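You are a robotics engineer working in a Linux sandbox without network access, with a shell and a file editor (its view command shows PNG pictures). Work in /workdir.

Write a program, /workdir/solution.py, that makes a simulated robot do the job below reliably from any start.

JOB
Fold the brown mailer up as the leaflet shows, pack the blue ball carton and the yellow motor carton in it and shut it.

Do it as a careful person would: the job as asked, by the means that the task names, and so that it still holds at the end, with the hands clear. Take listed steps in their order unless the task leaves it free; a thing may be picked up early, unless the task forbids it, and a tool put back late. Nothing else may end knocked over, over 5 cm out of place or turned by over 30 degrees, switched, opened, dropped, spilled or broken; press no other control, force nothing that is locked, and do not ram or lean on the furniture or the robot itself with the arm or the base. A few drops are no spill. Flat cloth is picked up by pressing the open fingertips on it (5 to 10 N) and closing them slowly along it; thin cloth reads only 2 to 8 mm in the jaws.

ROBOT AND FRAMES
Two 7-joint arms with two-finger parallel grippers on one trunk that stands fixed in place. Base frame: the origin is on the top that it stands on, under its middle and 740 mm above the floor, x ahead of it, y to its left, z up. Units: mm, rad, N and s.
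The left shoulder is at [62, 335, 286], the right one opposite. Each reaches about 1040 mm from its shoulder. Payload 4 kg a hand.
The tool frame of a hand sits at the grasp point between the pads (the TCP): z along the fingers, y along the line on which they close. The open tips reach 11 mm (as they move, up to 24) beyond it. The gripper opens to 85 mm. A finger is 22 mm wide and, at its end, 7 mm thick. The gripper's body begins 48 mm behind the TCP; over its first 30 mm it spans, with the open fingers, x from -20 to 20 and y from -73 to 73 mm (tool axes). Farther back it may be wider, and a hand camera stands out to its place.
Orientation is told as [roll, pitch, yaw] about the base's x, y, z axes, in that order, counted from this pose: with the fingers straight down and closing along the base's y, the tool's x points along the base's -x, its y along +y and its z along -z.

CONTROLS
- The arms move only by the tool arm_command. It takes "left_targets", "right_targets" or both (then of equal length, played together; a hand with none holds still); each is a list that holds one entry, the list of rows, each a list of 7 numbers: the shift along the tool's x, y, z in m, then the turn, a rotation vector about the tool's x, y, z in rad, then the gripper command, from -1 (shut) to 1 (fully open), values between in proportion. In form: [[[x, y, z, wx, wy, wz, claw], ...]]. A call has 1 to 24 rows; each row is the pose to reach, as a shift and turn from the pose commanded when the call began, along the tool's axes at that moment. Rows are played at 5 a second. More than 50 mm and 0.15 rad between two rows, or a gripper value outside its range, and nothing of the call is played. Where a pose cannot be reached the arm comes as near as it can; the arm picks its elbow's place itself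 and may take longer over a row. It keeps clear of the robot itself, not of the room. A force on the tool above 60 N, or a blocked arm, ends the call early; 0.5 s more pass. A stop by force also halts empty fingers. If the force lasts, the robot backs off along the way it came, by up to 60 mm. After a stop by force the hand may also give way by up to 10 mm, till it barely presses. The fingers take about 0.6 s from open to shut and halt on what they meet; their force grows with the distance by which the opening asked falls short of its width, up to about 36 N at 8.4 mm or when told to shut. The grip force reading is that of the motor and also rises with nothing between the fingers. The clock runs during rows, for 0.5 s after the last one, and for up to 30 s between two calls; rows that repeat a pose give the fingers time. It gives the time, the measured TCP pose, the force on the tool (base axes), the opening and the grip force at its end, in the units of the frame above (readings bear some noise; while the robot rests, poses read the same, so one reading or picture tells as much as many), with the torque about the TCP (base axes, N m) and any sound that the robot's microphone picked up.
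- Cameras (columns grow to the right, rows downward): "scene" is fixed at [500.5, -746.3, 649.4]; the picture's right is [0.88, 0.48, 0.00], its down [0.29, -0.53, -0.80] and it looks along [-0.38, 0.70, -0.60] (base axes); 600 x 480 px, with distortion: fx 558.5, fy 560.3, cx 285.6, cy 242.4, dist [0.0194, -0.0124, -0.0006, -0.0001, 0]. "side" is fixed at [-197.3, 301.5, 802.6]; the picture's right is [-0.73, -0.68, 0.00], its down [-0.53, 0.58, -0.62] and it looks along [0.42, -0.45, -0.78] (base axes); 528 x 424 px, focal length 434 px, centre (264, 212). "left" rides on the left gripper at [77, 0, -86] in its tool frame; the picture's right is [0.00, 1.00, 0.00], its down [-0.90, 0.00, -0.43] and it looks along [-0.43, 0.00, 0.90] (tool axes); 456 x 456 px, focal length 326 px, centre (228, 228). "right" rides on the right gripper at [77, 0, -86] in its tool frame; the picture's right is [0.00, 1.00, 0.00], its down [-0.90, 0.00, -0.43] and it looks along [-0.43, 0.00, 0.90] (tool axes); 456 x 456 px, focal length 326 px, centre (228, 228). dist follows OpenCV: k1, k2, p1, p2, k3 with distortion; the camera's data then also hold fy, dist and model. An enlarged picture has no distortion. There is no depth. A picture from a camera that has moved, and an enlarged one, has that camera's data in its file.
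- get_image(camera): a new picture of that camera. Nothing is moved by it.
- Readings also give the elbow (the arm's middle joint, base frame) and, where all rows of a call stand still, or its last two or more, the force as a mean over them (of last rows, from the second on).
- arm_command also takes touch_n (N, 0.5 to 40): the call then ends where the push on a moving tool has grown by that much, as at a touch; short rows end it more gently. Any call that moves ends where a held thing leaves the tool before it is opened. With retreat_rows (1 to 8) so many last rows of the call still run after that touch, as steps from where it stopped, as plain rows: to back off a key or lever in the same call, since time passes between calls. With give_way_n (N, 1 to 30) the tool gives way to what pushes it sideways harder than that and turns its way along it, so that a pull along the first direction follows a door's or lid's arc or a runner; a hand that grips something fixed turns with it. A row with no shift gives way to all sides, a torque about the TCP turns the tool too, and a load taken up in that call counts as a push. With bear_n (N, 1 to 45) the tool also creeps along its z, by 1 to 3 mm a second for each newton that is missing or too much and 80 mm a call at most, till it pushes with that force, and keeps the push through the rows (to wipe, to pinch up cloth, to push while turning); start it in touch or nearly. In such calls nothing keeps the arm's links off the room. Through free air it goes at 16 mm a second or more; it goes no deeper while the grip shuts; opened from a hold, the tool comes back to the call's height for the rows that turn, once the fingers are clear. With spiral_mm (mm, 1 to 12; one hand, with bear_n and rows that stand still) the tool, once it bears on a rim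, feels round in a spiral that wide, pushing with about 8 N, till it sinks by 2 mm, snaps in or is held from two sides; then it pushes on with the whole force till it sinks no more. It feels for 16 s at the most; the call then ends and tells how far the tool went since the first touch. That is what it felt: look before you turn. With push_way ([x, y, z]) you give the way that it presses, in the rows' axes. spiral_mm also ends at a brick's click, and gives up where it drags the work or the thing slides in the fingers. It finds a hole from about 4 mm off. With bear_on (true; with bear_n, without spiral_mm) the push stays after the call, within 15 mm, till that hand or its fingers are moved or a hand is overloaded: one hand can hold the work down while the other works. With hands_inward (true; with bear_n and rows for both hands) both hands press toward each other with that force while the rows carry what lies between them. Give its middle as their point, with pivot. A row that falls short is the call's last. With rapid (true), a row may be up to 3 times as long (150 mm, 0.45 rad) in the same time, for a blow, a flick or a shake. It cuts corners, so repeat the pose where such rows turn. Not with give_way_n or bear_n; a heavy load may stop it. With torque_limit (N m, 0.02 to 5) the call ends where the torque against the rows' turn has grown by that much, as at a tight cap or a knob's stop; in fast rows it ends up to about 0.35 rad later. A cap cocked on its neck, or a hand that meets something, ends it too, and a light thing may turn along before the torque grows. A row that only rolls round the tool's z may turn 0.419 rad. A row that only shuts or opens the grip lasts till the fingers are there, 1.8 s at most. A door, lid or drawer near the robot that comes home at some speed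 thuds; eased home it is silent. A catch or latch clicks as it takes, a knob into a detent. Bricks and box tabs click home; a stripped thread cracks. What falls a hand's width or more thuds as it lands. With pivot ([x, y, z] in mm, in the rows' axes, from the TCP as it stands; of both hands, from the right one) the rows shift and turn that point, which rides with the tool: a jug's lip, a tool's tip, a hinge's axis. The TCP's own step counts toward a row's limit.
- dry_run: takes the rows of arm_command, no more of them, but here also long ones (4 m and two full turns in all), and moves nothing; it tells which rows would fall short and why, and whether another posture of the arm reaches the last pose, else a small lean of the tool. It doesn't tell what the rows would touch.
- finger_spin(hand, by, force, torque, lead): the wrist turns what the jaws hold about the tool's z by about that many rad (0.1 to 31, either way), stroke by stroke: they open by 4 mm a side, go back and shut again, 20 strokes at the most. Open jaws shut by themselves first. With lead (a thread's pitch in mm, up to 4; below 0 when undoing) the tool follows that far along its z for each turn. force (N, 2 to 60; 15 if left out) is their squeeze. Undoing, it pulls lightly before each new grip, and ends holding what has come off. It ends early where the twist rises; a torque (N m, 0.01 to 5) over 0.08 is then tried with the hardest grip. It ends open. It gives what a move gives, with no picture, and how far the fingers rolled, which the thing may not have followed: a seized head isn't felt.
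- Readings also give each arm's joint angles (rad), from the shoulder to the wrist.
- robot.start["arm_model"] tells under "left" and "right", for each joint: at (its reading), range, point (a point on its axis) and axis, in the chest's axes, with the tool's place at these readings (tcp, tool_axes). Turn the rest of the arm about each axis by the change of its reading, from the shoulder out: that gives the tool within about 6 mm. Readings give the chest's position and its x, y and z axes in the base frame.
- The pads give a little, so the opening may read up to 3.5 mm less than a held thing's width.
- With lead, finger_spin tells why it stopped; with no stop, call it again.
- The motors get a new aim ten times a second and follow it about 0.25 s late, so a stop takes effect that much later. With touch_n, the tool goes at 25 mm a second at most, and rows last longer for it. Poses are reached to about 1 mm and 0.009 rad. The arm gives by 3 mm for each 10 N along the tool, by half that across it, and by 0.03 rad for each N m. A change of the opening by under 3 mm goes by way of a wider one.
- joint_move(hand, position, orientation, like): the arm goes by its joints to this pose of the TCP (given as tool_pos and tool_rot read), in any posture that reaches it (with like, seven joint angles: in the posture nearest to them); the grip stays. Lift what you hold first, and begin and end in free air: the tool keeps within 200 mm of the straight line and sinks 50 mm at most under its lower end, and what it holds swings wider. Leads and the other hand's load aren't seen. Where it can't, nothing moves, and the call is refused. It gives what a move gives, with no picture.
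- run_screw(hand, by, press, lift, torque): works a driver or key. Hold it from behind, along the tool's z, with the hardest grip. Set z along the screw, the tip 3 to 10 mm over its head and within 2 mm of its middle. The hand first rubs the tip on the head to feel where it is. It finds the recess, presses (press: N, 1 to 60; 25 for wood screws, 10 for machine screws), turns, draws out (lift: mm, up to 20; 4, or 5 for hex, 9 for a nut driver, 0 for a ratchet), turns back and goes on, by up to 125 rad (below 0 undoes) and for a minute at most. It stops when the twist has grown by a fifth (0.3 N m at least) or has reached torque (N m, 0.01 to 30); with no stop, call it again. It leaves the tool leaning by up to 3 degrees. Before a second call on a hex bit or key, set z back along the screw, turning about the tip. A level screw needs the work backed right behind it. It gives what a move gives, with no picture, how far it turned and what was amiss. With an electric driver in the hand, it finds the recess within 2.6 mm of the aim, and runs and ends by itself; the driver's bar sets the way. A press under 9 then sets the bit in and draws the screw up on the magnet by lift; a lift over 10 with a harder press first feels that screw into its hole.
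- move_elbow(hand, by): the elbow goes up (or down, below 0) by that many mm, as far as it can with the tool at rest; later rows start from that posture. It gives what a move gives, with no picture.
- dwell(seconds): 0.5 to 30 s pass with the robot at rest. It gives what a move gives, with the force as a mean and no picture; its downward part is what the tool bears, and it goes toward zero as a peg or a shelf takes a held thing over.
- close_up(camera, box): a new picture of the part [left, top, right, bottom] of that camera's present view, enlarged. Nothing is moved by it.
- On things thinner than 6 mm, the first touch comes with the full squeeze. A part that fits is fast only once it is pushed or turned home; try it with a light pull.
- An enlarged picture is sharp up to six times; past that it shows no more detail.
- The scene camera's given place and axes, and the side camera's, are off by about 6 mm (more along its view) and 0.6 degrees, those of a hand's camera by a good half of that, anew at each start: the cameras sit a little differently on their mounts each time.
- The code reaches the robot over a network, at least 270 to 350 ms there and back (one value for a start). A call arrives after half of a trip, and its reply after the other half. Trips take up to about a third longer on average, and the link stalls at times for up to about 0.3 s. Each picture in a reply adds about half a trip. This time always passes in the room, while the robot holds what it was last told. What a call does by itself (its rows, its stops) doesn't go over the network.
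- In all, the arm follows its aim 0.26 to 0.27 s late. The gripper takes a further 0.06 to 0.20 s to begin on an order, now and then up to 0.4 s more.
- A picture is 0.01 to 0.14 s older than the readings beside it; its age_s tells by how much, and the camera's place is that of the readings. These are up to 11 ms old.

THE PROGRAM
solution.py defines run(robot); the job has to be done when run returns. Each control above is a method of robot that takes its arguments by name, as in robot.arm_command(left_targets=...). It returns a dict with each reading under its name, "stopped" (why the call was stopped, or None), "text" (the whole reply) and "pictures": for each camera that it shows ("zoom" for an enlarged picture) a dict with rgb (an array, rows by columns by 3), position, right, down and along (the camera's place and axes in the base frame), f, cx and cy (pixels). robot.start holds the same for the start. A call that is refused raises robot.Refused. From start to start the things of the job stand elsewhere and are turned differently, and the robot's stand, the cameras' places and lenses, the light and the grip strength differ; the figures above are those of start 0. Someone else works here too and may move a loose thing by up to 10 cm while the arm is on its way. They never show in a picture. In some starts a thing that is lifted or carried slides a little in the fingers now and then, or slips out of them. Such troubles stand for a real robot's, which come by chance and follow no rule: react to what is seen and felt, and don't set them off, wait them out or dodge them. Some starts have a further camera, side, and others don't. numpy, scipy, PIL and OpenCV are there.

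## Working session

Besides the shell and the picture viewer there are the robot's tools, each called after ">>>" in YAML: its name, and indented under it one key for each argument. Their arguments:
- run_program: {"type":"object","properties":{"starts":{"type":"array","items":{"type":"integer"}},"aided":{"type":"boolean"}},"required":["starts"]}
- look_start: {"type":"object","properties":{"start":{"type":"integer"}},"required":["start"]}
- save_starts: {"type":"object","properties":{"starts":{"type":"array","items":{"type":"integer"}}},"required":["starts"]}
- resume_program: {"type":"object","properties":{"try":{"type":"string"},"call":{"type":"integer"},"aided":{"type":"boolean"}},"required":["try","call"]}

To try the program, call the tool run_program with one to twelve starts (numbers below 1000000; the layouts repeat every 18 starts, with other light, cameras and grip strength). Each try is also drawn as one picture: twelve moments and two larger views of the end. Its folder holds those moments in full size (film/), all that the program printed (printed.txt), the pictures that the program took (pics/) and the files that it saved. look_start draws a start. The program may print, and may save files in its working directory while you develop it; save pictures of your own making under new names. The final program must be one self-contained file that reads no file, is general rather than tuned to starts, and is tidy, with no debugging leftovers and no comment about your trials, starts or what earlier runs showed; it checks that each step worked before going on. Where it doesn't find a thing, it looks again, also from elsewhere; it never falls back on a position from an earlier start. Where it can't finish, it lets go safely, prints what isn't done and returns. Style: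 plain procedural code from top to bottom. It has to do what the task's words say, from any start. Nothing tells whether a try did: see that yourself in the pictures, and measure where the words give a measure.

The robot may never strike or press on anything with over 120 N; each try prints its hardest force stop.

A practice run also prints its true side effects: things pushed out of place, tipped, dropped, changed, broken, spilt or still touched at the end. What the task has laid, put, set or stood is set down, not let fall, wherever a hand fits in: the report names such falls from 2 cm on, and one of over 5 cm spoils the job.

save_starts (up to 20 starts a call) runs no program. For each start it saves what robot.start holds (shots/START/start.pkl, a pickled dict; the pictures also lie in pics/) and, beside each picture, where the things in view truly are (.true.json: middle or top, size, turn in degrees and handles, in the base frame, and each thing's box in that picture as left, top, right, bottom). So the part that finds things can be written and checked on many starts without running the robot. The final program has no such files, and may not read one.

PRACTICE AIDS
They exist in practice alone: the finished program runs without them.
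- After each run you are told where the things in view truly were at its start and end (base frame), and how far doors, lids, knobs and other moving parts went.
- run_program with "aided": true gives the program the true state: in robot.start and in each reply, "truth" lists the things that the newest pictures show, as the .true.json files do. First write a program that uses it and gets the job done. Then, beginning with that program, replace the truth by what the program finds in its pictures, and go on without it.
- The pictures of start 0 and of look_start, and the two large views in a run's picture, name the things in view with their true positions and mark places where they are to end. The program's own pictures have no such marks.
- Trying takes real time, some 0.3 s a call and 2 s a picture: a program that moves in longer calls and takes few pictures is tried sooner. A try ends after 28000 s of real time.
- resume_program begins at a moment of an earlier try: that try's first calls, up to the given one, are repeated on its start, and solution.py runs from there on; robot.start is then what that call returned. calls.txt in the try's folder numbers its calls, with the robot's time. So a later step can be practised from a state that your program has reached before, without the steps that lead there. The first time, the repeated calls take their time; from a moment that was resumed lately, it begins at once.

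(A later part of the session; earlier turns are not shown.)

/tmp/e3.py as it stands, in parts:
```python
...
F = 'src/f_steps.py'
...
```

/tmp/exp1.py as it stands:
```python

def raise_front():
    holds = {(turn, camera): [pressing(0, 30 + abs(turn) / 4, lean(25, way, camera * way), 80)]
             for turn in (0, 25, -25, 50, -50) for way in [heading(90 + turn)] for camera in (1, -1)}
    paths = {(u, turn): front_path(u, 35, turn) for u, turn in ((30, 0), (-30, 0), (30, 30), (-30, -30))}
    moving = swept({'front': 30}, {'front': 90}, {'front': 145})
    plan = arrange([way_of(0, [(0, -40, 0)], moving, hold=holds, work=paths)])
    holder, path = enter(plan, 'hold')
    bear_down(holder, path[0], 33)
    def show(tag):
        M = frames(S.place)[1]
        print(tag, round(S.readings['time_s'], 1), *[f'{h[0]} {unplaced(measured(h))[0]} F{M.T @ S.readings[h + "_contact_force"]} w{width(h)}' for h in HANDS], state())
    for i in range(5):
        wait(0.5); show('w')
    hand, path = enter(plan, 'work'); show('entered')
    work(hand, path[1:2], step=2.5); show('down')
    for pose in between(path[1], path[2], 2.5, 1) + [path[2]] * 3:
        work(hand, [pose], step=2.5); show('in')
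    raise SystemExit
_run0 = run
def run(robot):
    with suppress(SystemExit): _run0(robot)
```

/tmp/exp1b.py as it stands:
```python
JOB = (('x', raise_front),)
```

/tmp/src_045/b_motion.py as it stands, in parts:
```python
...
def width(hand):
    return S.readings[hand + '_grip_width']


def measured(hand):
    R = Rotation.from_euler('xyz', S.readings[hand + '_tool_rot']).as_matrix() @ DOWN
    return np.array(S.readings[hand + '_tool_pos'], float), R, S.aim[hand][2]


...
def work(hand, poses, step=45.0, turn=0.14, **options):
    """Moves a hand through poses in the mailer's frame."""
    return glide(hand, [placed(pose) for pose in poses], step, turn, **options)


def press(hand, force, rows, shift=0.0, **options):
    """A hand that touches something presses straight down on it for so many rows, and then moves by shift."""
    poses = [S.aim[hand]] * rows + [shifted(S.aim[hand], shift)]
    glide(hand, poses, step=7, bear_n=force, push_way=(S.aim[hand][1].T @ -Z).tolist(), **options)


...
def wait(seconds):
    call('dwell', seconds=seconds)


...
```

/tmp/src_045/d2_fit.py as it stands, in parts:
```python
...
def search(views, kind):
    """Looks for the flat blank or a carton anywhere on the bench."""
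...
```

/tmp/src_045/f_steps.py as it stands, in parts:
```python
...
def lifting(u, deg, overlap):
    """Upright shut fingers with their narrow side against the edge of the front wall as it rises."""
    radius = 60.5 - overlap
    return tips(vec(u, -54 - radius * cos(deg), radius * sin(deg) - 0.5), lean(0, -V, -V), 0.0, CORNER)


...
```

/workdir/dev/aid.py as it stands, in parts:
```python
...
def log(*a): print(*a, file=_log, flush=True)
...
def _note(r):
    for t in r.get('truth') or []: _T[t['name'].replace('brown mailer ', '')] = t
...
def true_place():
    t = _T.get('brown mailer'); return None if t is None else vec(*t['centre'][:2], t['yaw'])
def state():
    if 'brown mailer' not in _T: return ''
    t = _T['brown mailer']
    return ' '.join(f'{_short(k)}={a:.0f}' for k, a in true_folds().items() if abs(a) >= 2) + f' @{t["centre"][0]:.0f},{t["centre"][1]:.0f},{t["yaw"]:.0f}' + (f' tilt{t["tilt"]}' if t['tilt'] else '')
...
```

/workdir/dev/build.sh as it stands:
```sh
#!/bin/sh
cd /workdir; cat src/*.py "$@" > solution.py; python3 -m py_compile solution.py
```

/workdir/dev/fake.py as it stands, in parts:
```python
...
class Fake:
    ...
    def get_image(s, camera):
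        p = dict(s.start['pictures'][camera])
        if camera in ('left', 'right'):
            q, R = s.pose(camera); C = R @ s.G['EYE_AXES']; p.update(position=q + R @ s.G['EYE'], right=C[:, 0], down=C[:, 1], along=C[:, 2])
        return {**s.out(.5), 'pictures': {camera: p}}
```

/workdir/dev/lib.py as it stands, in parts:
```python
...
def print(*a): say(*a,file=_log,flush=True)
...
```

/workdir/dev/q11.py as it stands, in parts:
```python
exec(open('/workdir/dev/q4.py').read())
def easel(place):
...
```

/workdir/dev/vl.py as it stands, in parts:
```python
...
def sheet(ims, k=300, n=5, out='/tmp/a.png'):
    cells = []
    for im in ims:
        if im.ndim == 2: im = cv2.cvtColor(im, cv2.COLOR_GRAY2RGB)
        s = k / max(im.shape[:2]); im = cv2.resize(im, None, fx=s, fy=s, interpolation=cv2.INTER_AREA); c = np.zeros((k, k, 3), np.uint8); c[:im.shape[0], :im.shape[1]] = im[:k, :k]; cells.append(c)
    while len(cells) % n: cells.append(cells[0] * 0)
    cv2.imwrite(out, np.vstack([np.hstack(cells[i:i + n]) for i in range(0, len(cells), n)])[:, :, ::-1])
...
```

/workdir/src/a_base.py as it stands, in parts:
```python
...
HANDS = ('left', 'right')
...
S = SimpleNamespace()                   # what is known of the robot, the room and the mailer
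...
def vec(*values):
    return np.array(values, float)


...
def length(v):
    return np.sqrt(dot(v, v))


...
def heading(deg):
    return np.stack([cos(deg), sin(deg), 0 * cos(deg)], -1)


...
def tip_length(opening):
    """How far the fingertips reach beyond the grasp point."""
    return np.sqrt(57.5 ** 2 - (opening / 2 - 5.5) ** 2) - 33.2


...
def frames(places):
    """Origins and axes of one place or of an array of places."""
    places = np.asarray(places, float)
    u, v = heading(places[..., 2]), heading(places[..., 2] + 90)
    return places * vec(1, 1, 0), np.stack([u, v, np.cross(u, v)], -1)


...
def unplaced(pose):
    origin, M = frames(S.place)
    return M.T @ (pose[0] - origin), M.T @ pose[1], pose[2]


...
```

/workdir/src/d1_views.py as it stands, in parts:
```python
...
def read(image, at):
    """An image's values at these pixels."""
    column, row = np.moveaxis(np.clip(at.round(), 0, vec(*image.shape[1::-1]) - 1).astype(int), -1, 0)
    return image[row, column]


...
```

View /tmp/a.png

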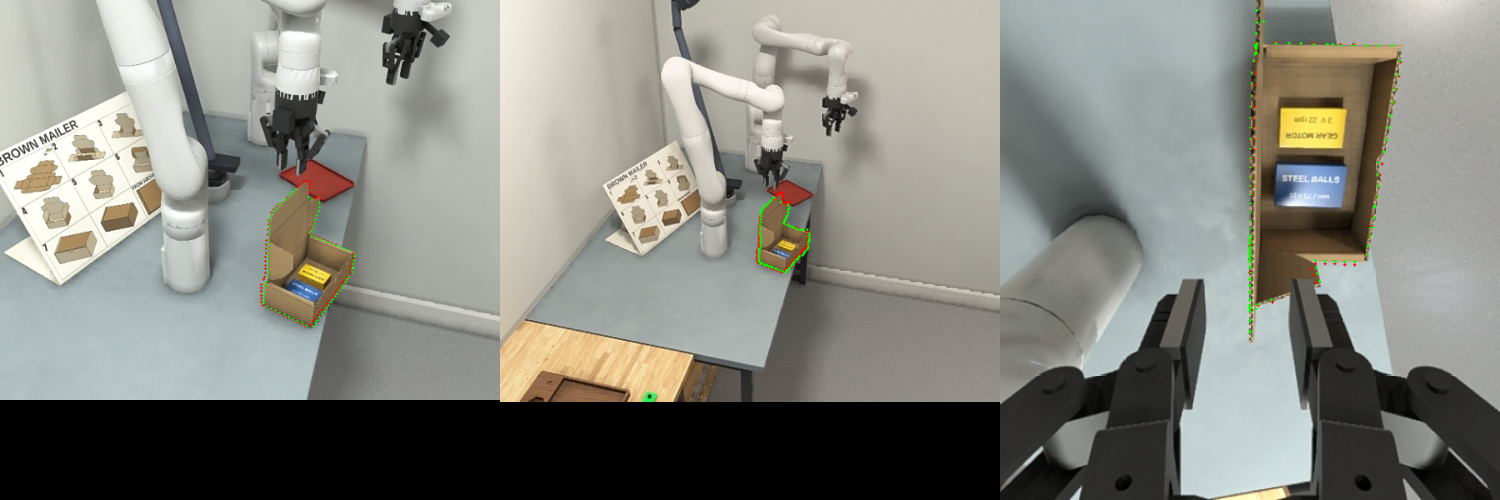

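```bash
cd /workdir && python - <<'EOF'
s=open('/tmp/exp1.py').read()
s=s.replace("""    for i in range(5):
        wait(0.5); show('w')
""","""    show('borne')
    for i in range(3):
        load = np.array(S.readings[holder + '_contact_force']) * vec(1, 1, 0) - 7 * heading(S.place[2] + 90)
        press(holder, 33, 1, shift=0.25 * load, bear_on=True); show(f'shift {0.25 * length(load):.1f}')
""")
s=s.replace("""        work(hand, [pose], step=2.5); show('in')
""","""        work(hand, [pose], step=2.5); show('in')
    for o in (11, 12.5, 14):
        work(hand, [lifting(plan.key['work'][0], -0.7, o)] * 2); show(f'o{o}')
""")
open('/tmp/exp1.py','w').write(s)
EOF
sh dev/build.sh dev/aid.py /tmp/exp1.py dev/resume.py /tmp/exp1b.py
```

```text
(no output)
```

>>> resume_program:
  try: "046_start1020"
  call: 37
  aided: true

```text
start 1020: the program ran to its end; ended at 126 s after 27 calls; force stops 0; side effects: spares mailer is still touched; spares mailer front is still touched; spares mailer back is still touched; picture: runs/049_start1020/film.png
truly, at the start (base frame, mm): brown mailer middle [223.0, -202.0, 2.0], turned 99.0 degrees; blue ball carton middle [226.0, 159.0, 13.0], turned -128.0 degrees; brown mailer inside top [219.0, -202.0, 3.0], turned 99.0 degrees; yellow motor carton middle [290.0, 117.0, 14.0], turned -119.0 degrees; brown mailer left front ear middle [322.0, -302.0, 2.0], turned to -0.0 degrees (shut 90.0, open 0.0); order tray middle [258.0, 138.0, 5.0], turned -124.0 degrees; brown mailer right front ear middle [288.0, -77.0, 2.0], turned to -0.0 degrees (shut 90.0, open 0.0); brown mailer left inner wall middle [251.0, -391.0, 2.0], turned to -0.0 degrees (shut 90.0, open 0.0); brown mailer left wall top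 middle [246.0, -358.0, 2.0], turned to -0.0 degrees (shut 90.0, open 0.0); brown mailer front wall middle [306.0, -189.0, 2.0], turned to -0.0 degrees (shut 90.0, open 0.0); brown mailer left outer wall middle [241.0, -324.0, 2.0], turned to 0.0 degrees (shut 90.0, open 0.0); brown mailer right inner wall middle [195.0, -13.0, 2.0], turned to -0.0 degrees (shut 90.0, open 0.0); brown mailer right wall top middle [200.0, -46.0, 2.0], turned to -0.0 degrees (shut 90.0, open 0.0); brown mailer right outer wall middle [205.0, -79.0, 2.0], turned to 0.0 degrees (shut 90.0, open 0.0); brown mailer left back ear middle [158.0, -326.0, 2.0], turned to 0.0 degrees (shut 90.0, open 0.0)
truly, at the end (base frame, mm): brown mailer middle [219.0, -202.0, 2.0], turned 100.0 degrees; blue ball carton middle [226.0, 159.0, 13.0], turned -128.0 degrees; brown mailer inside top [216.0, -203.0, 3.0], turned 100.0 degrees; yellow motor carton middle [290.0, 117.0, 14.0], turned -119.0 degrees; brown mailer back wall middle [136.0, -217.0, 2.0], turned to 0.0 degrees (shut 90.0, open 0.0); brown mailer front wall middle [302.0, -188.0, 2.0], turned to 0.0 degrees (shut 90.0, open 0.0); brown mailer right front ear middle [282.0, -76.0, 2.0], turned to 0.1 degrees (shut 90.0, open 0.0); brown mailer left back ear middle [157.0, -329.0, 2.0], turned to 0.1 degrees (shut 90.0, open 0.0); brown mailer right back ear middle [118.0, -104.0, 2.0], turned to 0.6 degrees (shut 90.0, open 0.0); brown mailer left outer wall middle [240.0, -325.0, 2.0], turned to 0.7 degrees (shut 90.0, open 0.0); brown mailer lid middle [54.0, -231.0, 2.0], turned to 0.1 degrees (shut 90.0, open 0.0); brown mailer right outer wall middle [199.0, -80.0, 2.0], turned to 0.5 degrees (shut 90.0, open 0.0); brown mailer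 left front ear middle [321.0, -300.0, 2.0], turned to 0.0 degrees (shut 90.0, open 0.0); brown mailer left wall top middle [246.0, -358.0, 2.0], turned to -0.1 degrees (shut 90.0, open 0.0); brown mailer right wall top middle [193.0, -47.0, 2.0], turned to -0.1 degrees (shut 90.0, open 0.0); brown mailer left lid wing middle [72.0, -334.0, 2.0], turned to 0.0 degrees (shut 90.0, open 0.0)
truly, parts that move: brown mailer left front ear turns from 90 (shut) to 0 (open) degrees: -0 at the start, -0 to -0 on the way, 0 at the end; brown mailer right front ear turns from 90 (shut) to 0 (open) degrees: -0 at the start, -0 to 0.1 on the way, 0.1 at the end; brown mailer left inner wall turns from 90 (shut) to 0 (open) degrees: -0 at the start, -0 to -0 on the way, -0 at the end; brown mailer left wall top turns from 90 (shut) to 0 (open) degrees: -0 at the start, -0.1 to -0 on the way, -0.1 at the end; brown mailer front wall turns from 90 (shut) to 0 (open) degrees: -0 at the start, -0 to -0 on the way, 0 at the end; brown mailer left outer wall turns from 90 (shut) to 0 (open) degrees: 0 at the start, 0 to 0.7 on the way, 0.7 at the end; brown mailer right inner wall turns from 90 (shut) to 0 (open) degrees: -0 at the start, -0 to -0 on the way, -0 at the end; brown mailer right wall top turns from 90 (shut) to 0 (open) degrees: -0 at the start, -0.1 to -0 on the way, -0.1 at the end
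borne 101.2 l [-4.8 38.6 16.9] F[ 8.9  0.7 32.3] w84.4 r [-440.8  -70.4  340. ] F[ 0.4  0.4 -0.2] w85.3  @223,-202,99
shift 2.7 102.4 l [-4.5 38.3 17.1] F[ 7.   2.  33.1] w84.4 r [-440.8  -70.4  340. ] F[ 0.4 -0.4  0.4] w85.3  @223,-202,99
shift 2.1 103.6 l [-3.8 37.4 17.1] F[ 4.5  1.6 32.7] w84.4 r [-440.8  -70.4  340. ] F[0.1 0.8 0.9] w85.3  @223,-202,99
shift 1.7 104.8 l [-3.4 37.1 17.1] F[ 4.   2.1 32.8] w84.4 r [-440.8  -70.4  340. ] F[-0.4 -0.7  0. ] w85.3  @223,-202,99
entered 111.7 l [-3.2 36.7 17.2] F[ 4.9  2.3 33.4] w84.4 r [  31.2 -131.3   35. ] F[ 0.4 -0.2  1. ] w0.2  @223,-202,99
down 113.5 l [-3.2 36.7 17.1] F[ 4.9  2.  32.2] w84.4 r [  31.1 -129.7   23.8] F[ 0.1  1.  -0.7] w0.2  @223,-202,99
in 114.5 l [-3.2 36.7 17.1] F[ 5.   1.4 32.3] w84.4 r [  30.9 -128.    24. ] F[-0.4 -1.5  2.4] w0.2  @223,-202,99
in 115.5 l [-3.2 36.7 17.1] F[ 5.5  1.8 32.7] w84.4 r [  30.9 -127.4   23.9] F[ 0.3 -4.3  1.5] w0.2  @223,-202,99
in 116.5 l [-3.2 36.7 17.1] F[ 5.   1.6 31.6] w84.4 r [  30.9 -127.3   23.9] F[ 0.6 -6.3  1.1] w0.2  @223,-202,99
in 117.6 l [-3.2 36.7 17.1] F[ 4.9  0.9 32.8] w84.4 r [  30.9 -127.1   24. ] F[ -2.6 -10.    0.6] w0.2  @223,-202,99
in 118.6 l [-3.2 37.2 17.1] F[ 5.   1.9 31.3] w84.4 r [  31.4 -126.4   24.1] F[ -3.1 -11.7   1.7] w0.2  @222,-202,99
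in 119.6 l [-3.4 37.9 16.6] F[ 4.   1.6 31.6] w84.5 r [  32.9 -124.1   24.3] F[  0.1 -12.6   1.6] w0.2  @221,-202,99
in 120.6 l [-3.4 37.9 16.6] F[ 4.9  2.1 32. ] w84.2 r [  32.8 -123.9   24.3] F[  0.3 -13.    1.6] w0.2  @221,-202,99
in 121.6 l [-3.4 37.9 16.6] F[ 4.8  1.9 30.9] w84.2 r [  32.8 -123.8   24.3] F[  0.3 -13.1   1.4] w0.2  @220,-202,99
in 122.7 l [-3.4 37.9 16.6] F[ 4.3  2.4 31. ] w84.2 r [  32.8 -123.8   24.3] F[  0.6 -11.7   1.8] w0.2  @220,-202,99
o11 123.9 l [-3.4 38.1 16.6] F[ 4.5  3.  31.3] w84.2 r [  33.  -123.5   24.4] F[ -0.2 -14.2   0.8] w0.2  @220,-202,100
o12.5 125.1 l [-3.5 38.3 16.5] F[ 5.6  2.8 30.1] w84.7 r [  33.2 -122.5   24.4] F[  1.2 -13.5   0. ] w0.2  @220,-202,100
o14 126.3 l [-3.4 38.3 16.4] F[ 5.2  3.9 31.4] w84.7 r [  33.3 -122.2   24.5] F[  1.8 -14.4  -0.1] w0.2  @219,-202,100
```

```bash
cd /workdir && python - <<'EOF'
import glob,re,numpy as np
rows=[]
for f in sorted(glob.glob('runs/04[1-7]*/log.txt')+glob.glob('runs/039*/log.txt')):
    L=open(f).read().split('\n'); side=None
    for i,l in enumerate(L):
        m=re.search(r'choose.* side (-?1)',l)
        if m: side='+' if m.group(1)=='1' else '-'
        if 'roll_side>check' in l: pass
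        if re.search(r'arm_c roll_side [lr] tip\[ *-?(20\d|19\d) ',l):
            g=lambda k:(lambda m: int(m.group(1)) if m else 0)(re.search(re.escape(k)+r'=(-?\d+)',l))
            rows.append((g(side+'be'),g(side+'fe'),g('back'),g('front'),f.split('/')[1],side))
a=np.array([r[:4] for r in rows]); print(len(rows)); print(np.percentile(a,[0,2,10,50,90,100],axis=0))
print(sorted(rows)[:6]); print(sorted(rows,key=lambda r:r[1])[:4])
EOF
ls runs/045_start1023/pics/*.png | wc -l; cat runs/045_start1023/printed.txt | cut -c1-200; python - <<'EOF'
import re
L=[l.split() for l in open('/workdir/runs/045_start1023/calls.txt')]
print(' '.join(f"{l[0]}{l[3][0]}" if l[3]!='arm_command' else '.' for l in L[150:420] if len(l)>3))
EOF
```

```text
90
[[ 0.   76.   16.   90.  ]
 [62.4  78.   64.02 90.  ]
 [80.9  79.   78.   90.  ]
 [83.   82.   88.   90.  ]
 [85.1  86.   91.   90.  ]
 [88.   86.   92.   90.  ]]
[(0, 82, 16, 90, '041_start47', '+'), (0, 85, 18, 90, '041_start47', '-'), (80, 80, 86, 90, '044_start75', '+'), (80, 82, 87, 90, '046_start1023', '-'), (80, 84, 80, 90, '041_start52', '+'), (80, 86, 78, 90, '041_start52', '+')]
[(84, 76, 89, 90, '044_start72', '+'), (82, 78, 80, 90, '039_start28', '-'), (83, 78, 86, 90, '039_start29', '-'), (85, 78, 92, 90, '044_start76', '+')]
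133
Trying again, since the tabs of a side wall did not click home.
Trying again, since the tabs of a side wall did not click home.
Trying again, since the tabs of a side wall did not click home.
Trying again, since the tabs of a side wall did not click home.
Stopped, since the tabs of a side wall did not click home. Not done: locking the other side wall, packing the blue carton, packing the yellow carton, folding the first wing, folding the other wing, sh
151g 152g 153g 154g 155j . . . . . . . . . 165d . . . . 170g 171g 172g 173g 174j 175g 176g 177g 178g . . . . . 184m 185g 186g 187g 188j . . . 192d . . . 196d . . 199g 200g 201g 202j . . 205m . . 208m 209g 210g . . . 214j 215j 216j 217g 218g 219g . . . 223j . . . 227d . . . 231d . . 234g 235g 236g . . . 240j 241j 242j 243j 244g 245g 246g . . . . . . . 254m . 256g 257g 258j 259g 260j . . . . . . 267j . . . . . . . . . . . . . . . . . . . . 288g 289g 290g 291j . 293g 294g 295g . . . 299j 300j 301g 302g 303g . . . 307j . . . . . . . . . . . . . . . . . . . . . . . . . . . . . . 338j 339j 340g 341g 342g 343j 344g 345j 346g 347j 348g 349g 350g . . . 354j . . . . . . . . . . . . . . . . . . . . . . . . . . . . . . 385j 386j 387g 388g 389g 390j 391g 392j 393g 394j 395g 396g 397g . . . 401j . . . . . . . . . . . . . . . . . . .
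```

```bash
cd /workdir && cat > /tmp/q47.py <<'EOF'
exec(open('/workdir/dev/q4.py').read())
fs=[f for f in sorted(glob.glob('runs/045_start1023/pics/*.png')) if 286<=int(os.path.basename(f)[:3])<=352]
print([os.path.basename(f)[:-4] for f in fs])
ims=[]
for f in fs:
    if 'left' in f or 'right' in f:
        im=cv2.imread(f)[:,:,::-1].copy(); cv2.putText(im,os.path.basename(f)[:-4],(5,25),0,0.8,(255,0,0),2); ims.append(im)
sheet(ims[:8],k=400,n=4)
EOF
python /tmp/q47.py; sed -n 286,342p runs/045_start1023/calls.txt | awk '{printf "%s:%s ",$1,$2}'; ls runs/045_start1023/film
```

```text
['293_scene', '294_side', '296_left', '327_scene', '328_side', '329_left', '332_scene', '333_side', '334_left', '340_scene', '341_side', '342_left']
286:726.0 287:727.9 288:728.3 289:728.8 290:729.4 291:736.2 292:737.7 293:738.2 294:738.7 295:739.2 296:741.1 297:742.6 298:744.6 299:747.6 300:751.3 301:751.7 302:752.2 303:752.7 304:755.3 305:758.2 306:760.8 307:767.5 308:769.9 309:771.5 310:773.2 311:774.6 312:779.5 313:782.8 314:785.7 315:788.9 316:791.6 317:794.5 318:796.8 319:798.9 320:801.7 321:802.9 322:804.6 323:807.3 324:809.0 325:810.3 326:812.0 327:814.8 328:816.5 329:818.1 330:819.8 331:822.5 332:824.0 333:825.9 334:827.6 335:829.6 336:831.5 337:833.5 338:837.1 339:843.3 340:843.7 341:844.2 342:844.8 00_0s.png
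01_78s.png
02_135s.png
03_249s.png
04_413s.png
05_504s.png
06_629s.png
07_728s.png
08_865s.png
09_1089s.png
10_1181s.png
11_1294s.png
```

View /tmp/a.png

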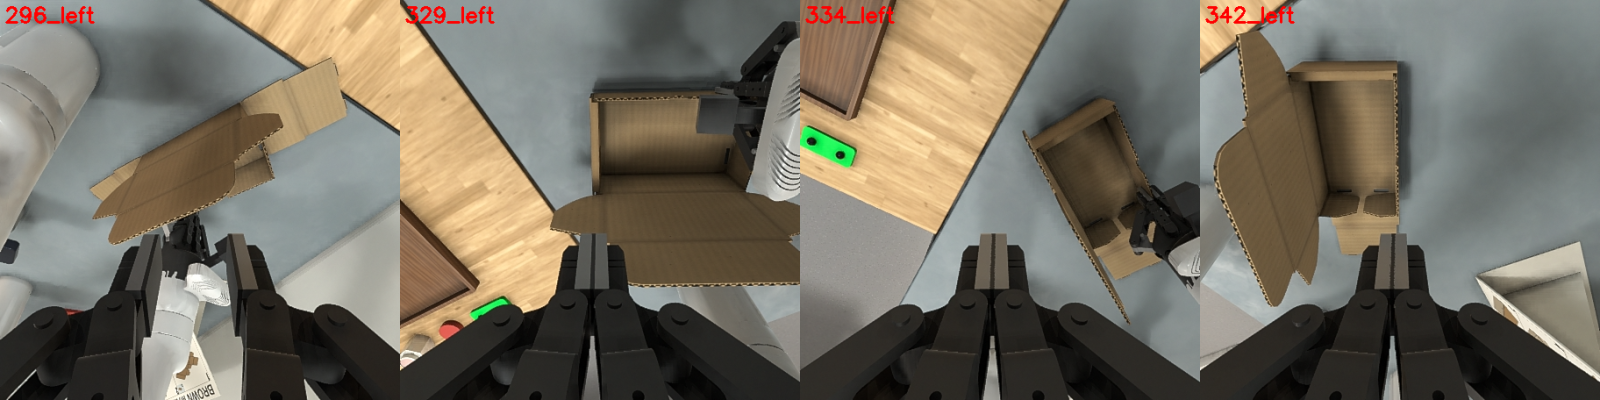

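```bash
cd /workdir && cat > /tmp/exp2.py <<'EOF'

def run(robot):
    _note(robot.start); S.robot, S.readings, S.clicks = robot, dict(robot.start), 0
    S.aim = {h: (0, 0, 0) for h in HANDS}
    for name in ('scene', 'side', 'left', 'right'):
        with suppress(robot.Refused): _note(robot.get_image(camera=name))
    S.place = true_place()
    print(state())
    for h in HANDS:
        p, R, _ = unplaced(measured(h))
        print(h, 'tip', p + R[:, 2] * tip_length(width(h)), 'z', R[:, 2].round(2).tolist(), 'F', frames(S.place)[1].T @ S.readings[h + '_contact_force'], width(h))
EOF
sh dev/build.sh dev/aid.py /tmp/exp2.py
```

```text
(no output)
```

>>> resume_program:
  try: "045_start1023"
  call: 311
  aided: true

```text
start 1023: the program ran to its end; ended at 772 s after 4 calls; force stops 0; side effects: spares mailer front is still touched; spares mailer left inner is still touched; picture: runs/050_start1023/film.png
truly, at the start (base frame, mm): brown mailer middle [48.0, -158.0, 2.0], turned -92.0 degrees; blue ball carton middle [262.0, -527.0, 13.0], turned 5.0 degrees; brown mailer inside top [52.0, -158.0, 3.0], turned -92.0 degrees; yellow motor carton middle [249.0, -452.0, 14.0], turned 14.0 degrees; mailer leaflet middle [454.0, -242.0, 133.0], turned -92.0 degrees; brown mailer tuck flap middle [294.0, -167.0, 2.0], turned to -0.0 degrees (shut 90.0, open 0.0); order tray middle [256.0, -490.0, 5.0], turned 10.0 degrees; brown mailer left lid wing middle [219.0, -60.0, 2.0], turned to 0.0 degrees (shut 90.0, open 0.0); brown mailer lid middle [215.0, -164.0, 2.0], turned to -0.0 degrees (shut 90.0, open 0.0); brown mailer right lid wing middle [212.0, -268.0, 2.0], turned to 0.0 degrees (shut 90.0, open 0.0); brown mailer left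 back ear middle [135.0, -47.0, 2.0], turned to 0.0 degrees (shut 90.0, open 0.0); brown mailer back wall middle [132.0, -161.0, 2.0], turned to -0.0 degrees (shut 90.0, open 0.0)
truly, at the end (base frame, mm): brown mailer middle [327.0, 315.0, 2.0], turned 61.0 degrees; blue ball carton middle [262.0, -527.0, 13.0], turned 5.0 degrees; brown mailer inside top [323.0, 317.0, 4.0], turned 61.0 degrees; yellow motor carton middle [249.0, -452.0, 14.0], turned 14.0 degrees; brown mailer left inner wall middle [237.0, 151.0, 29.0], turned to 6.2 degrees (shut 90.0, open 0.0); brown mailer right inner wall middle [368.0, 391.0, 34.0], turned to 98.9 degrees (shut 90.0, open 0.0); brown mailer right wall top middle [370.0, 394.0, 64.0], turned to 80.4 degrees (shut 90.0, open 0.0); brown mailer front wall middle [374.0, 289.0, 32.0], turned to 90.1 degrees (shut 90.0, open 0.0); brown mailer right outer wall middle [371.0, 397.0, 33.0], turned to 89.6 degrees (shut 90.0, open 0.0); brown mailer left wall top middle [252.0, 177.0, 16.0], turned to 6.9 degrees (shut 90.0, open 0.0); brown mailer left outer wall middle [268.0, 206.0, 9.0], turned to 11.4 degrees (shut 90.0, open 0.0); brown mailer back wall middle [279.0, 341.0, 33.0], turned to 89.1 degrees (shut 90.0, open 0.0); brown mailer left front ear middle [309.0, 219.0, 32.0], turned to 83.5 degrees (shut 90.0, open 0.0); brown mailer right lid wing middle [329.0, 433.0, 116.0], turned to 1.2 degrees (shut 90.0, open 0.0); brown mailer left back ear middle [256.0, 249.0, 32.0], turned to 86.5 degrees (shut 90.0, open 0.0); brown mailer lid middle [279.0, 341.0, 116.0], turned to 0.8 degrees (shut 90.0, open 0.0)
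truly, parts that move: brown mailer tuck flap turns from 90 (shut) to 0 (open) degrees: -0 at the start, -0 to 2.4 on the way, 1 at the end; brown mailer left lid wing turns from 90 (shut) to 0 (open) degrees: 0 at the start, 0 to 0.5 on the way, 0.1 at the end; brown mailer lid turns from 90 (shut) to 0 (open) degrees: -0 at the start, -5.3 to 9.4 on the way, 0.8 at the end; brown mailer right lid wing turns from 90 (shut) to 0 (open) degrees: 0 at the start, 0 to 6.7 on the way, 1.2 at the end; brown mailer left back ear turns from 90 (shut) to 0 (open) degrees: 0 at the start, -71.1 to 154.7 on the way, 86.5 at the end; brown mailer back wall turns from 90 (shut) to 0 (open) degrees: -0 at the start, -0.4 to 160.4 on the way, 89.1 at the end; brown mailer left outer wall turns from 90 (shut) to 0 (open) degrees: 0 at the start, -0.1 to 11.9 on the way, 11.4 at the end; brown mailer left inner wall turns from 90 (shut) to 0 (open) degrees: -0 at the start, -0 to 6.3 on the way, 6.2 at the end
front=90 back=89 +fe=90 +be=90 +o=90 +t=80 +i=99 -fe=84 -be=86 -o=11 -t=7 -i=6 @327,315,61
left tip [ 56.9 -53.3  27. ] z [-0.18, -0.0, -0.98] F [ 0.9 -0.2 -0.3] 3.0
right tip [-205.6   -9.7    8.8] z [0.62, -0.01, -0.79] F [-0.6  0.5 -0.3] 0.0
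```

```bash
cd /workdir && cat > /tmp/q47.py <<'EOF'
import sys
exec(open('/workdir/dev/q4.py').read())
fs=sorted(glob.glob(sys.argv[1]+'/pics/*.png'))[-4:]
print(fs); sheet([cv2.imread(f)[:,:,::-1] for f in fs],k=420,n=4)
EOF
python /tmp/q47.py runs/050_start1023; grep -h -A3 "arm_c roll_side [lr] tip\[ *-\?20[0-9] " runs/046_start1023/log.txt runs/046_start1016/log.txt | cut -c1-220
```

```text
['runs/050_start1023/pics/356_scene.png', 'runs/050_start1023/pics/357_side.png', 'runs/050_start1023/pics/358_left.png', 'runs/050_start1023/pics/359_right.png']
#270 696/670 arm_c roll_side r tip[209  -7   8] F[ 1.3  0.2 -0.8] w0.0 q[ 0.6  0.9 -0.6  2.3 -0.2 -0.6  2.3] front=90 back=90 flap=-10 +fe=83 +be=84 -fe=82 -be=80 -o=11 @295,347,-99 tilt12  
#271 698/672 arm_c roll_side l tip[-47 -55  27] F[-0.4 -0.4  0.4] w3.0 q[-0.8  0.6 -0.   2.4 -0.4  0.6 -0.2] front=90 back=90 flap=-10 +fe=83 +be=84 +o=10 +t=6 +i=5 -fe=82 -be=80 @295,345,-99  
#272 704/676 arm_c roll_side r tip[131  -9  77] F[ 0.8  0.6 -0.4] w55.3 q[ 0.8  0.7 -0.5  2.  -0.4 -0.2  2.4] front=90 back=88 flap=-10 +fe=89 +be=88 +o=81 +t=5 +i=4 -fe=82 -be=80 @295,345,-99  
#273 708/680 arm_c roll_side r tip[77 -8 61] F[3.2 0.8 1.4] w56.5 q[ 0.9  0.8 -0.4  1.9 -0.4 -0.1  2.4] front=90 back=88 flap=-10 +fe=90 +be=90 +o=90 +t=57 +i=11 -fe=82 -be=80 @295,346,-99  
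--
#311 804/769 arm_c roll_side l tip[-209   -9    9] F[-1.8 -0.2 -0.2] w0.0 q[-0.7  1.  -0.   1.4 -0.3  1.3 -1.9] front=90 back=87 flap=-10 +fe=90 +be=89 +o=90 +t=91 +i=88 -fe=82 -be=80 @323,311,-114 tilt12  
#312 806/771 arm_c roll_side r tip[ 59 -53  27] F[2.8 0.4 1.1] w2.8 q[ 1.3  0.9 -0.   1.3  0.1  0.8 -0.2] front=90 back=87 flap=-10 +fe=90 +be=89 +o=90 +t=91 +i=88 -fe=82 -be=80 -o=11 -t=6 -i=5 @325,314,-114  
#313 813/776 arm_c roll_side l tip[-130  -10   79] F[ 0.2 -0.7 -0.1] w55.3 q[-0.7  0.8 -0.   1.7 -0.3  1.3 -1.9] front=90 back=87 flap=-10 +fe=90 +be=89 +o=90 +t=91 +i=88 -fe=89 -be=88 -o=82 -t=5 -i=4 @325,314,-114  
#314 818/779 arm_c roll_side l tip[-76  -9  61] F[-2.9 -0.9  1.8] w55.9 q[-0.6  0.8 -0.1  1.9 -0.3  1.1 -1.9] front=90 back=87 flap=-10 +fe=90 +be=89 +o=90 +t=91 +i=88 -fe=90 -be=90 -o=90 -t=58 -i=11 @324,313,-115  
--
#203 525/441 arm_c roll_side r tip[-209   -7    9] F[-0.6 -0.2 -0.3] w0.0 q[-0.2  1.  -0.1  1.4 -0.2  1.3  1.2] front=90 back=91 +fe=81 +be=82 +o=10 -fe=82 -be=84 @274,-196,144 tilt12  
#204 528/443 arm_c roll_side l tip[ 59 -53  27] F[0.9 0.  0.8] w2.6 q[ 1.2  0.7  0.   1.9  0.2  0.5 -0.7] front=90 back=90 +fe=81 +be=82 -fe=82 -be=84 -o=10 -t=6 -i=6 @276,-198,144  
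#205 536/448 arm_c roll_side r tip[-130   -8   79] F[-1.7  0.3 -1.5] w55.4 q[-0.2  0.8 -0.1  1.7 -0.3  1.3  1.2] front=90 back=89 +fe=80 +be=82 -fe=89 -be=89 -o=81 -t=5 -i=4 @278,-198,144  
#206 540/451 arm_c roll_side r tip[-76  -7  62] F[-2.3  0.1  2.2] w56.3 q[-0.1  0.8 -0.1  1.9 -0.3  1.1  1.2] front=90 back=88 +fe=80 +be=82 -fe=90 -be=90 -o=90 -t=56 -i=11 @276,-198,144  
--
#249 644/532 arm_c roll_side l tip[209  -9   8] F[ 1.6 -0.2 -0.3] w0.0 q[ 0.9  0.9  0.7  2.3 -1.7  1.2  1.3] front=90 back=88 +fe=80 +be=82 -fe=90 -be=90 -o=90 -t=88 -i=91 @306,-203,84 tilt12  
#250 646/534 arm_c roll_side r tip[-57 -54  26] F[-0.6  0.1  0.1] w2.8 q[-0.   0.5 -0.1  2.4 -0.5  0.3  1.9] front=90 back=88 +fe=80 +be=82 +o=10 +t=6 +i=5 -fe=90 -be=90 -o=90 -t=88 -i=91 @306,-200,85  
#251 652/539 arm_c roll_side l tip[130  -8  78] F[ 0.2 -0.4  0.5] w55.0 q[ 1.1  0.7  0.7  2.2 -1.6  1.   0.9] front=90 back=88 +fe=89 +be=89 +o=81 +t=5 +i=4 -fe=90 -be=90 -o=90 -t=88 -i=91 @306,-200,85  
#252 657/542 arm_c roll_side l tip[76 -9 62] F[ 1.6 -1.3  1.7] w56.4 q[ 1.2  0.8  0.7  2.1 -1.7  1.   0.8] front=90 back=88 +fe=90 +be=90 +o=90 +t=57 +i=10 -fe=90 -be=90 -o=90 -t=88 -i=91 @306,-201,85  
```

View /tmp/a.png

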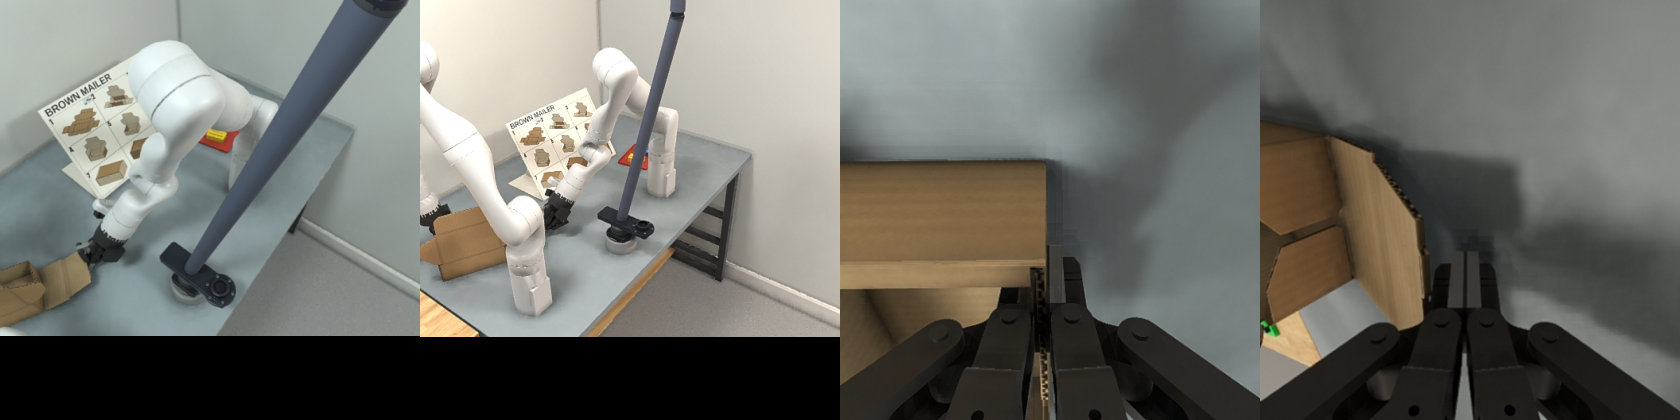

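>>> resume_program:
  try: "045_start1023"
  call: 312
  aided: true

```text
start 1023: the program ran to its end; ended at 776 s after 4 calls; force stops 0; side effects: spares mailer front is still touched; spares mailer left inner is still touched; picture: runs/051_start1023/film.png
truly, at the start (base frame, mm): brown mailer middle [48.0, -158.0, 2.0], turned -92.0 degrees; blue ball carton middle [262.0, -527.0, 13.0], turned 5.0 degrees; brown mailer inside top [52.0, -158.0, 3.0], turned -92.0 degrees; yellow motor carton middle [249.0, -452.0, 14.0], turned 14.0 degrees; mailer leaflet middle [454.0, -242.0, 133.0], turned -92.0 degrees; brown mailer tuck flap middle [294.0, -167.0, 2.0], turned to -0.0 degrees (shut 90.0, open 0.0); order tray middle [256.0, -490.0, 5.0], turned 10.0 degrees; brown mailer left lid wing middle [219.0, -60.0, 2.0], turned to 0.0 degrees (shut 90.0, open 0.0); brown mailer lid middle [215.0, -164.0, 2.0], turned to -0.0 degrees (shut 90.0, open 0.0); brown mailer right lid wing middle [212.0, -268.0, 2.0], turned to 0.0 degrees (shut 90.0, open 0.0); brown mailer left back ear middle [135.0, -47.0, 2.0], turned to 0.0 degrees (shut 90.0, open 0.0); brown mailer back wall middle [132.0, -161.0, 2.0], turned to -0.0 degrees (shut 90.0, open 0.0)
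truly, at the end (base frame, mm): brown mailer middle [327.0, 315.0, 2.0], turned 61.0 degrees; blue ball carton middle [262.0, -527.0, 13.0], turned 5.0 degrees; brown mailer inside top [323.0, 317.0, 4.0], turned 61.0 degrees; yellow motor carton middle [249.0, -452.0, 14.0], turned 14.0 degrees; brown mailer left inner wall middle [279.0, 228.0, 99.0], turned to 4.0 degrees (shut 90.0, open 0.0); brown mailer left wall top middle [278.0, 227.0, 66.0], turned to 4.8 degrees (shut 90.0, open 0.0); brown mailer right inner wall middle [368.0, 391.0, 34.0], turned to 98.8 degrees (shut 90.0, open 0.0); brown mailer right wall top middle [370.0, 394.0, 64.0], turned to 80.4 degrees (shut 90.0, open 0.0); brown mailer front wall middle [374.0, 289.0, 32.0], turned to 90.1 degrees (shut 90.0, open 0.0); brown mailer right outer wall middle [372.0, 397.0, 33.0], turned to 89.6 degrees (shut 90.0, open 0.0); brown mailer left outer wall middle [280.0, 230.0, 32.0], turned to 83.4 degrees (shut 90.0, open 0.0); brown mailer left lid wing middle [228.0, 249.0, 115.0], turned to 0.1 degrees (shut 90.0, open 0.0); brown mailer left front ear middle [310.0, 221.0, 31.0], turned to 89.0 degrees (shut 90.0, open 0.0); brown mailer left back ear middle [256.0, 250.0, 31.0], turned to 88.9 degrees (shut 90.0, open 0.0); brown mailer back wall middle [279.0, 341.0, 33.0], turned to 89.1 degrees (shut 90.0, open 0.0); brown mailer right lid wing middle [329.0, 432.0, 116.0], turned to 1.2 degrees (shut 90.0, open 0.0)
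truly, parts that move: brown mailer tuck flap turns from 90 (shut) to 0 (open) degrees: -0 at the start, -0 to -0 on the way, -0 at the end; brown mailer left lid wing turns from 90 (shut) to 0 (open) degrees: 0 at the start, 0 to 0.1 on the way, 0.1 at the end; brown mailer lid turns from 90 (shut) to 0 (open) degrees: -0 at the start, -0 to 0.8 on the way, 0.8 at the end; brown mailer right lid wing turns from 90 (shut) to 0 (open) degrees: 0 at the start, 0 to 1.2 on the way, 1.2 at the end; brown mailer left back ear turns from 90 (shut) to 0 (open) degrees: 0 at the start, 0 to 88.9 on the way, 88.9 at the end; brown mailer back wall turns from 90 (shut) to 0 (open) degrees: -0 at the start, -0 to 89.1 on the way, 89.1 at the end; brown mailer left inner wall turns from 90 (shut) to 0 (open) degrees: 6.3 at the start, 4 to 6.3 on the way, 4 at the end; brown mailer right inner wall turns from 90 (shut) to 0 (open) degrees: 98.9 at the start, 98.8 to 98.9 on the way, 98.8 at the end
front=90 back=89 +o=90 +t=80 +i=99 -fe=89 -be=89 -o=83 -t=5 -i=4 @327,315,61
left tip [ 57.  -53.4  27.1] z [-0.18, -0.0, -0.98] F [ 0.9 -0.1 -0.7] 3.0
right tip [-127.8   -9.6   78.3] z [0.62, -0.01, -0.79] F [-0.4  0.3  0. ] 54.6
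```

```bash
cd /workdir && python /tmp/q47.py runs/051_start1023
```

```text
['runs/051_start1023/pics/358_scene.png', 'runs/051_start1023/pics/359_side.png', 'runs/051_start1023/pics/360_left.png', 'runs/051_start1023/pics/361_right.png']
```

View /tmp/a.png

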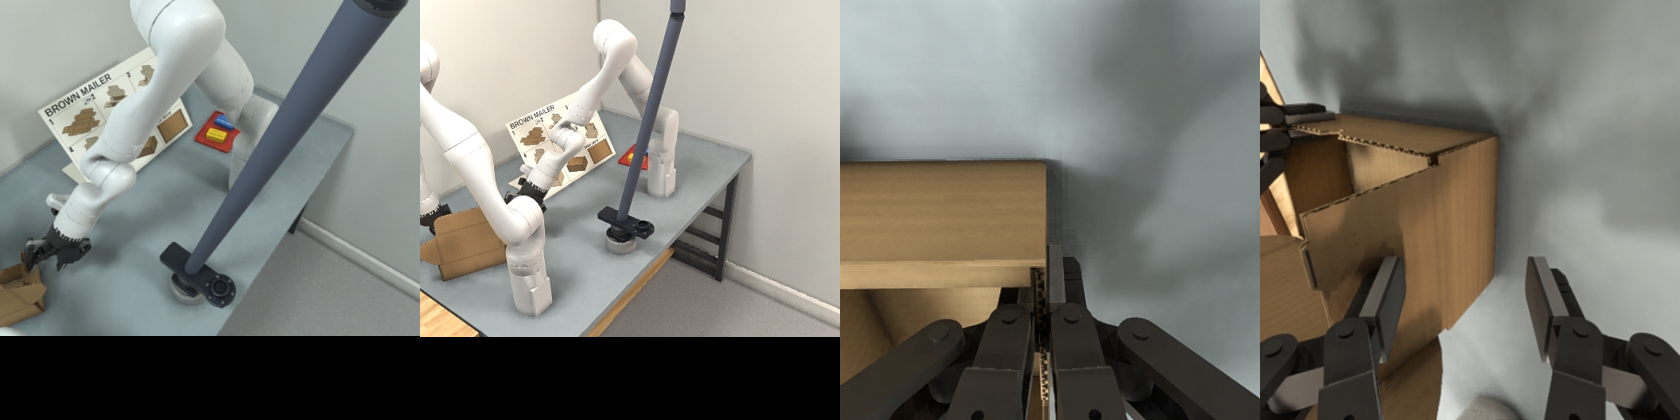

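```bash
cd /workdir && cat > /tmp/q48.py <<'EOF'
exec(open('/workdir/dev/q4.py').read())
fs=[f for f in sorted(glob.glob('runs/045_start1023/pics/*.png')) if 343<=int(os.path.basename(f)[:3])<=470]
print([os.path.basename(f)[:-4] for f in fs])
ims=[]
for f in fs:
    if 'left' in f or 'right' in f:
        im=cv2.imread(f)[:,:,::-1].copy(); cv2.putText(im,os.path.basename(f)[:-4],(5,25),0,0.8,(255,0,0),2); ims.append(im)
sheet(ims[:8],k=400,n=4)
EOF
python /tmp/q48.py
```

```text
['381_scene', '382_side', '383_left', '385_left', '387_left', '389_scene', '390_side', '391_left', '429_scene', '430_side', '431_left', '433_left', '435_left', '437_scene', '438_side', '439_left']
```

View /tmp/a.png

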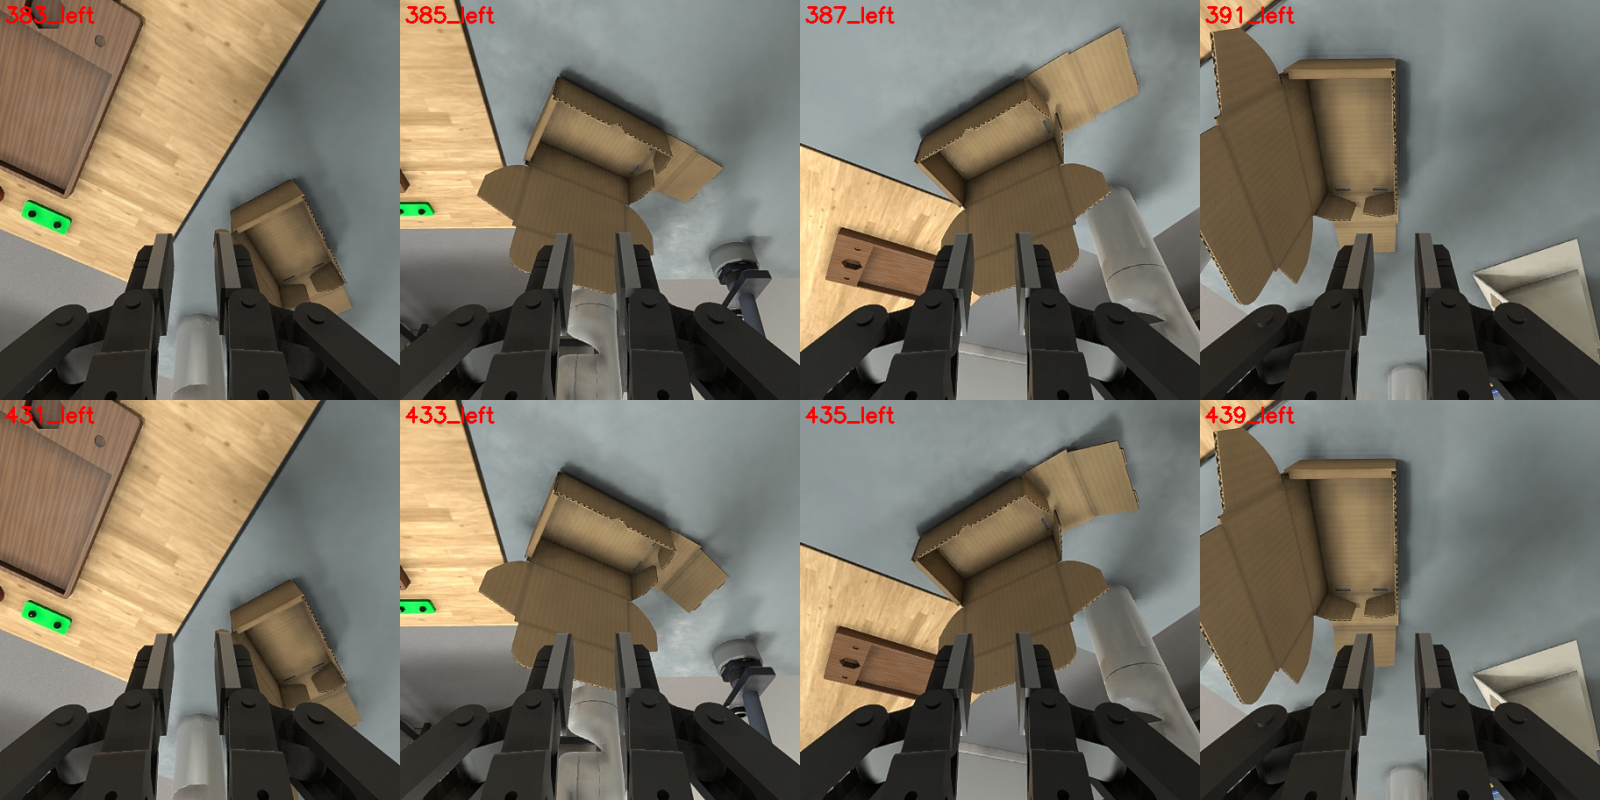

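```bash
cd /workdir && python - <<'EOF'
import glob,pickle,numpy as np,sys
rows=[]
for r in sorted(glob.glob('runs/04[1-7]*')+glob.glob('runs/039*')):
    for f in sorted(glob.glob(r+'/state*.pkl')):
        s=pickle.load(open(f,'rb')); F=s['folds']
        if len(s['locked'])<2:
            for k in (1,-1):
                if k not in s['locked'] and F['back ear',k]>40: rows.append((F['back ear',k],F['front ear',k],F['outer',k],r[5:]))
a=np.array([r[:3] for r in rows]); print(len(a)); print(np.percentile(a,[0,1,5,50,95,100],axis=0).round(1)); print([(round(r[0]),round(r[1]),r[3]) for r in sorted(rows,key=lambda r:min(r[:2]))[:8]])
EOF
```

```text
171
[[83.7 79.  -2.9]
 [84.9 81.  -1.7]
 [85.7 81.9 -0.8]
 [86.1 82.   0.2]
 [89.8 84.3  1.1]
 [91.5 87.8  1.7]]
[(87, 79, '044_start87'), (90, 80, '041_start49'), (88, 81, '044_start81'), (90, 81, '039_start30'), (89, 81, '047_start1020'), (86, 82, '039_start35'), (87, 82, '041_start48'), (87, 82, '044_start86')]
```

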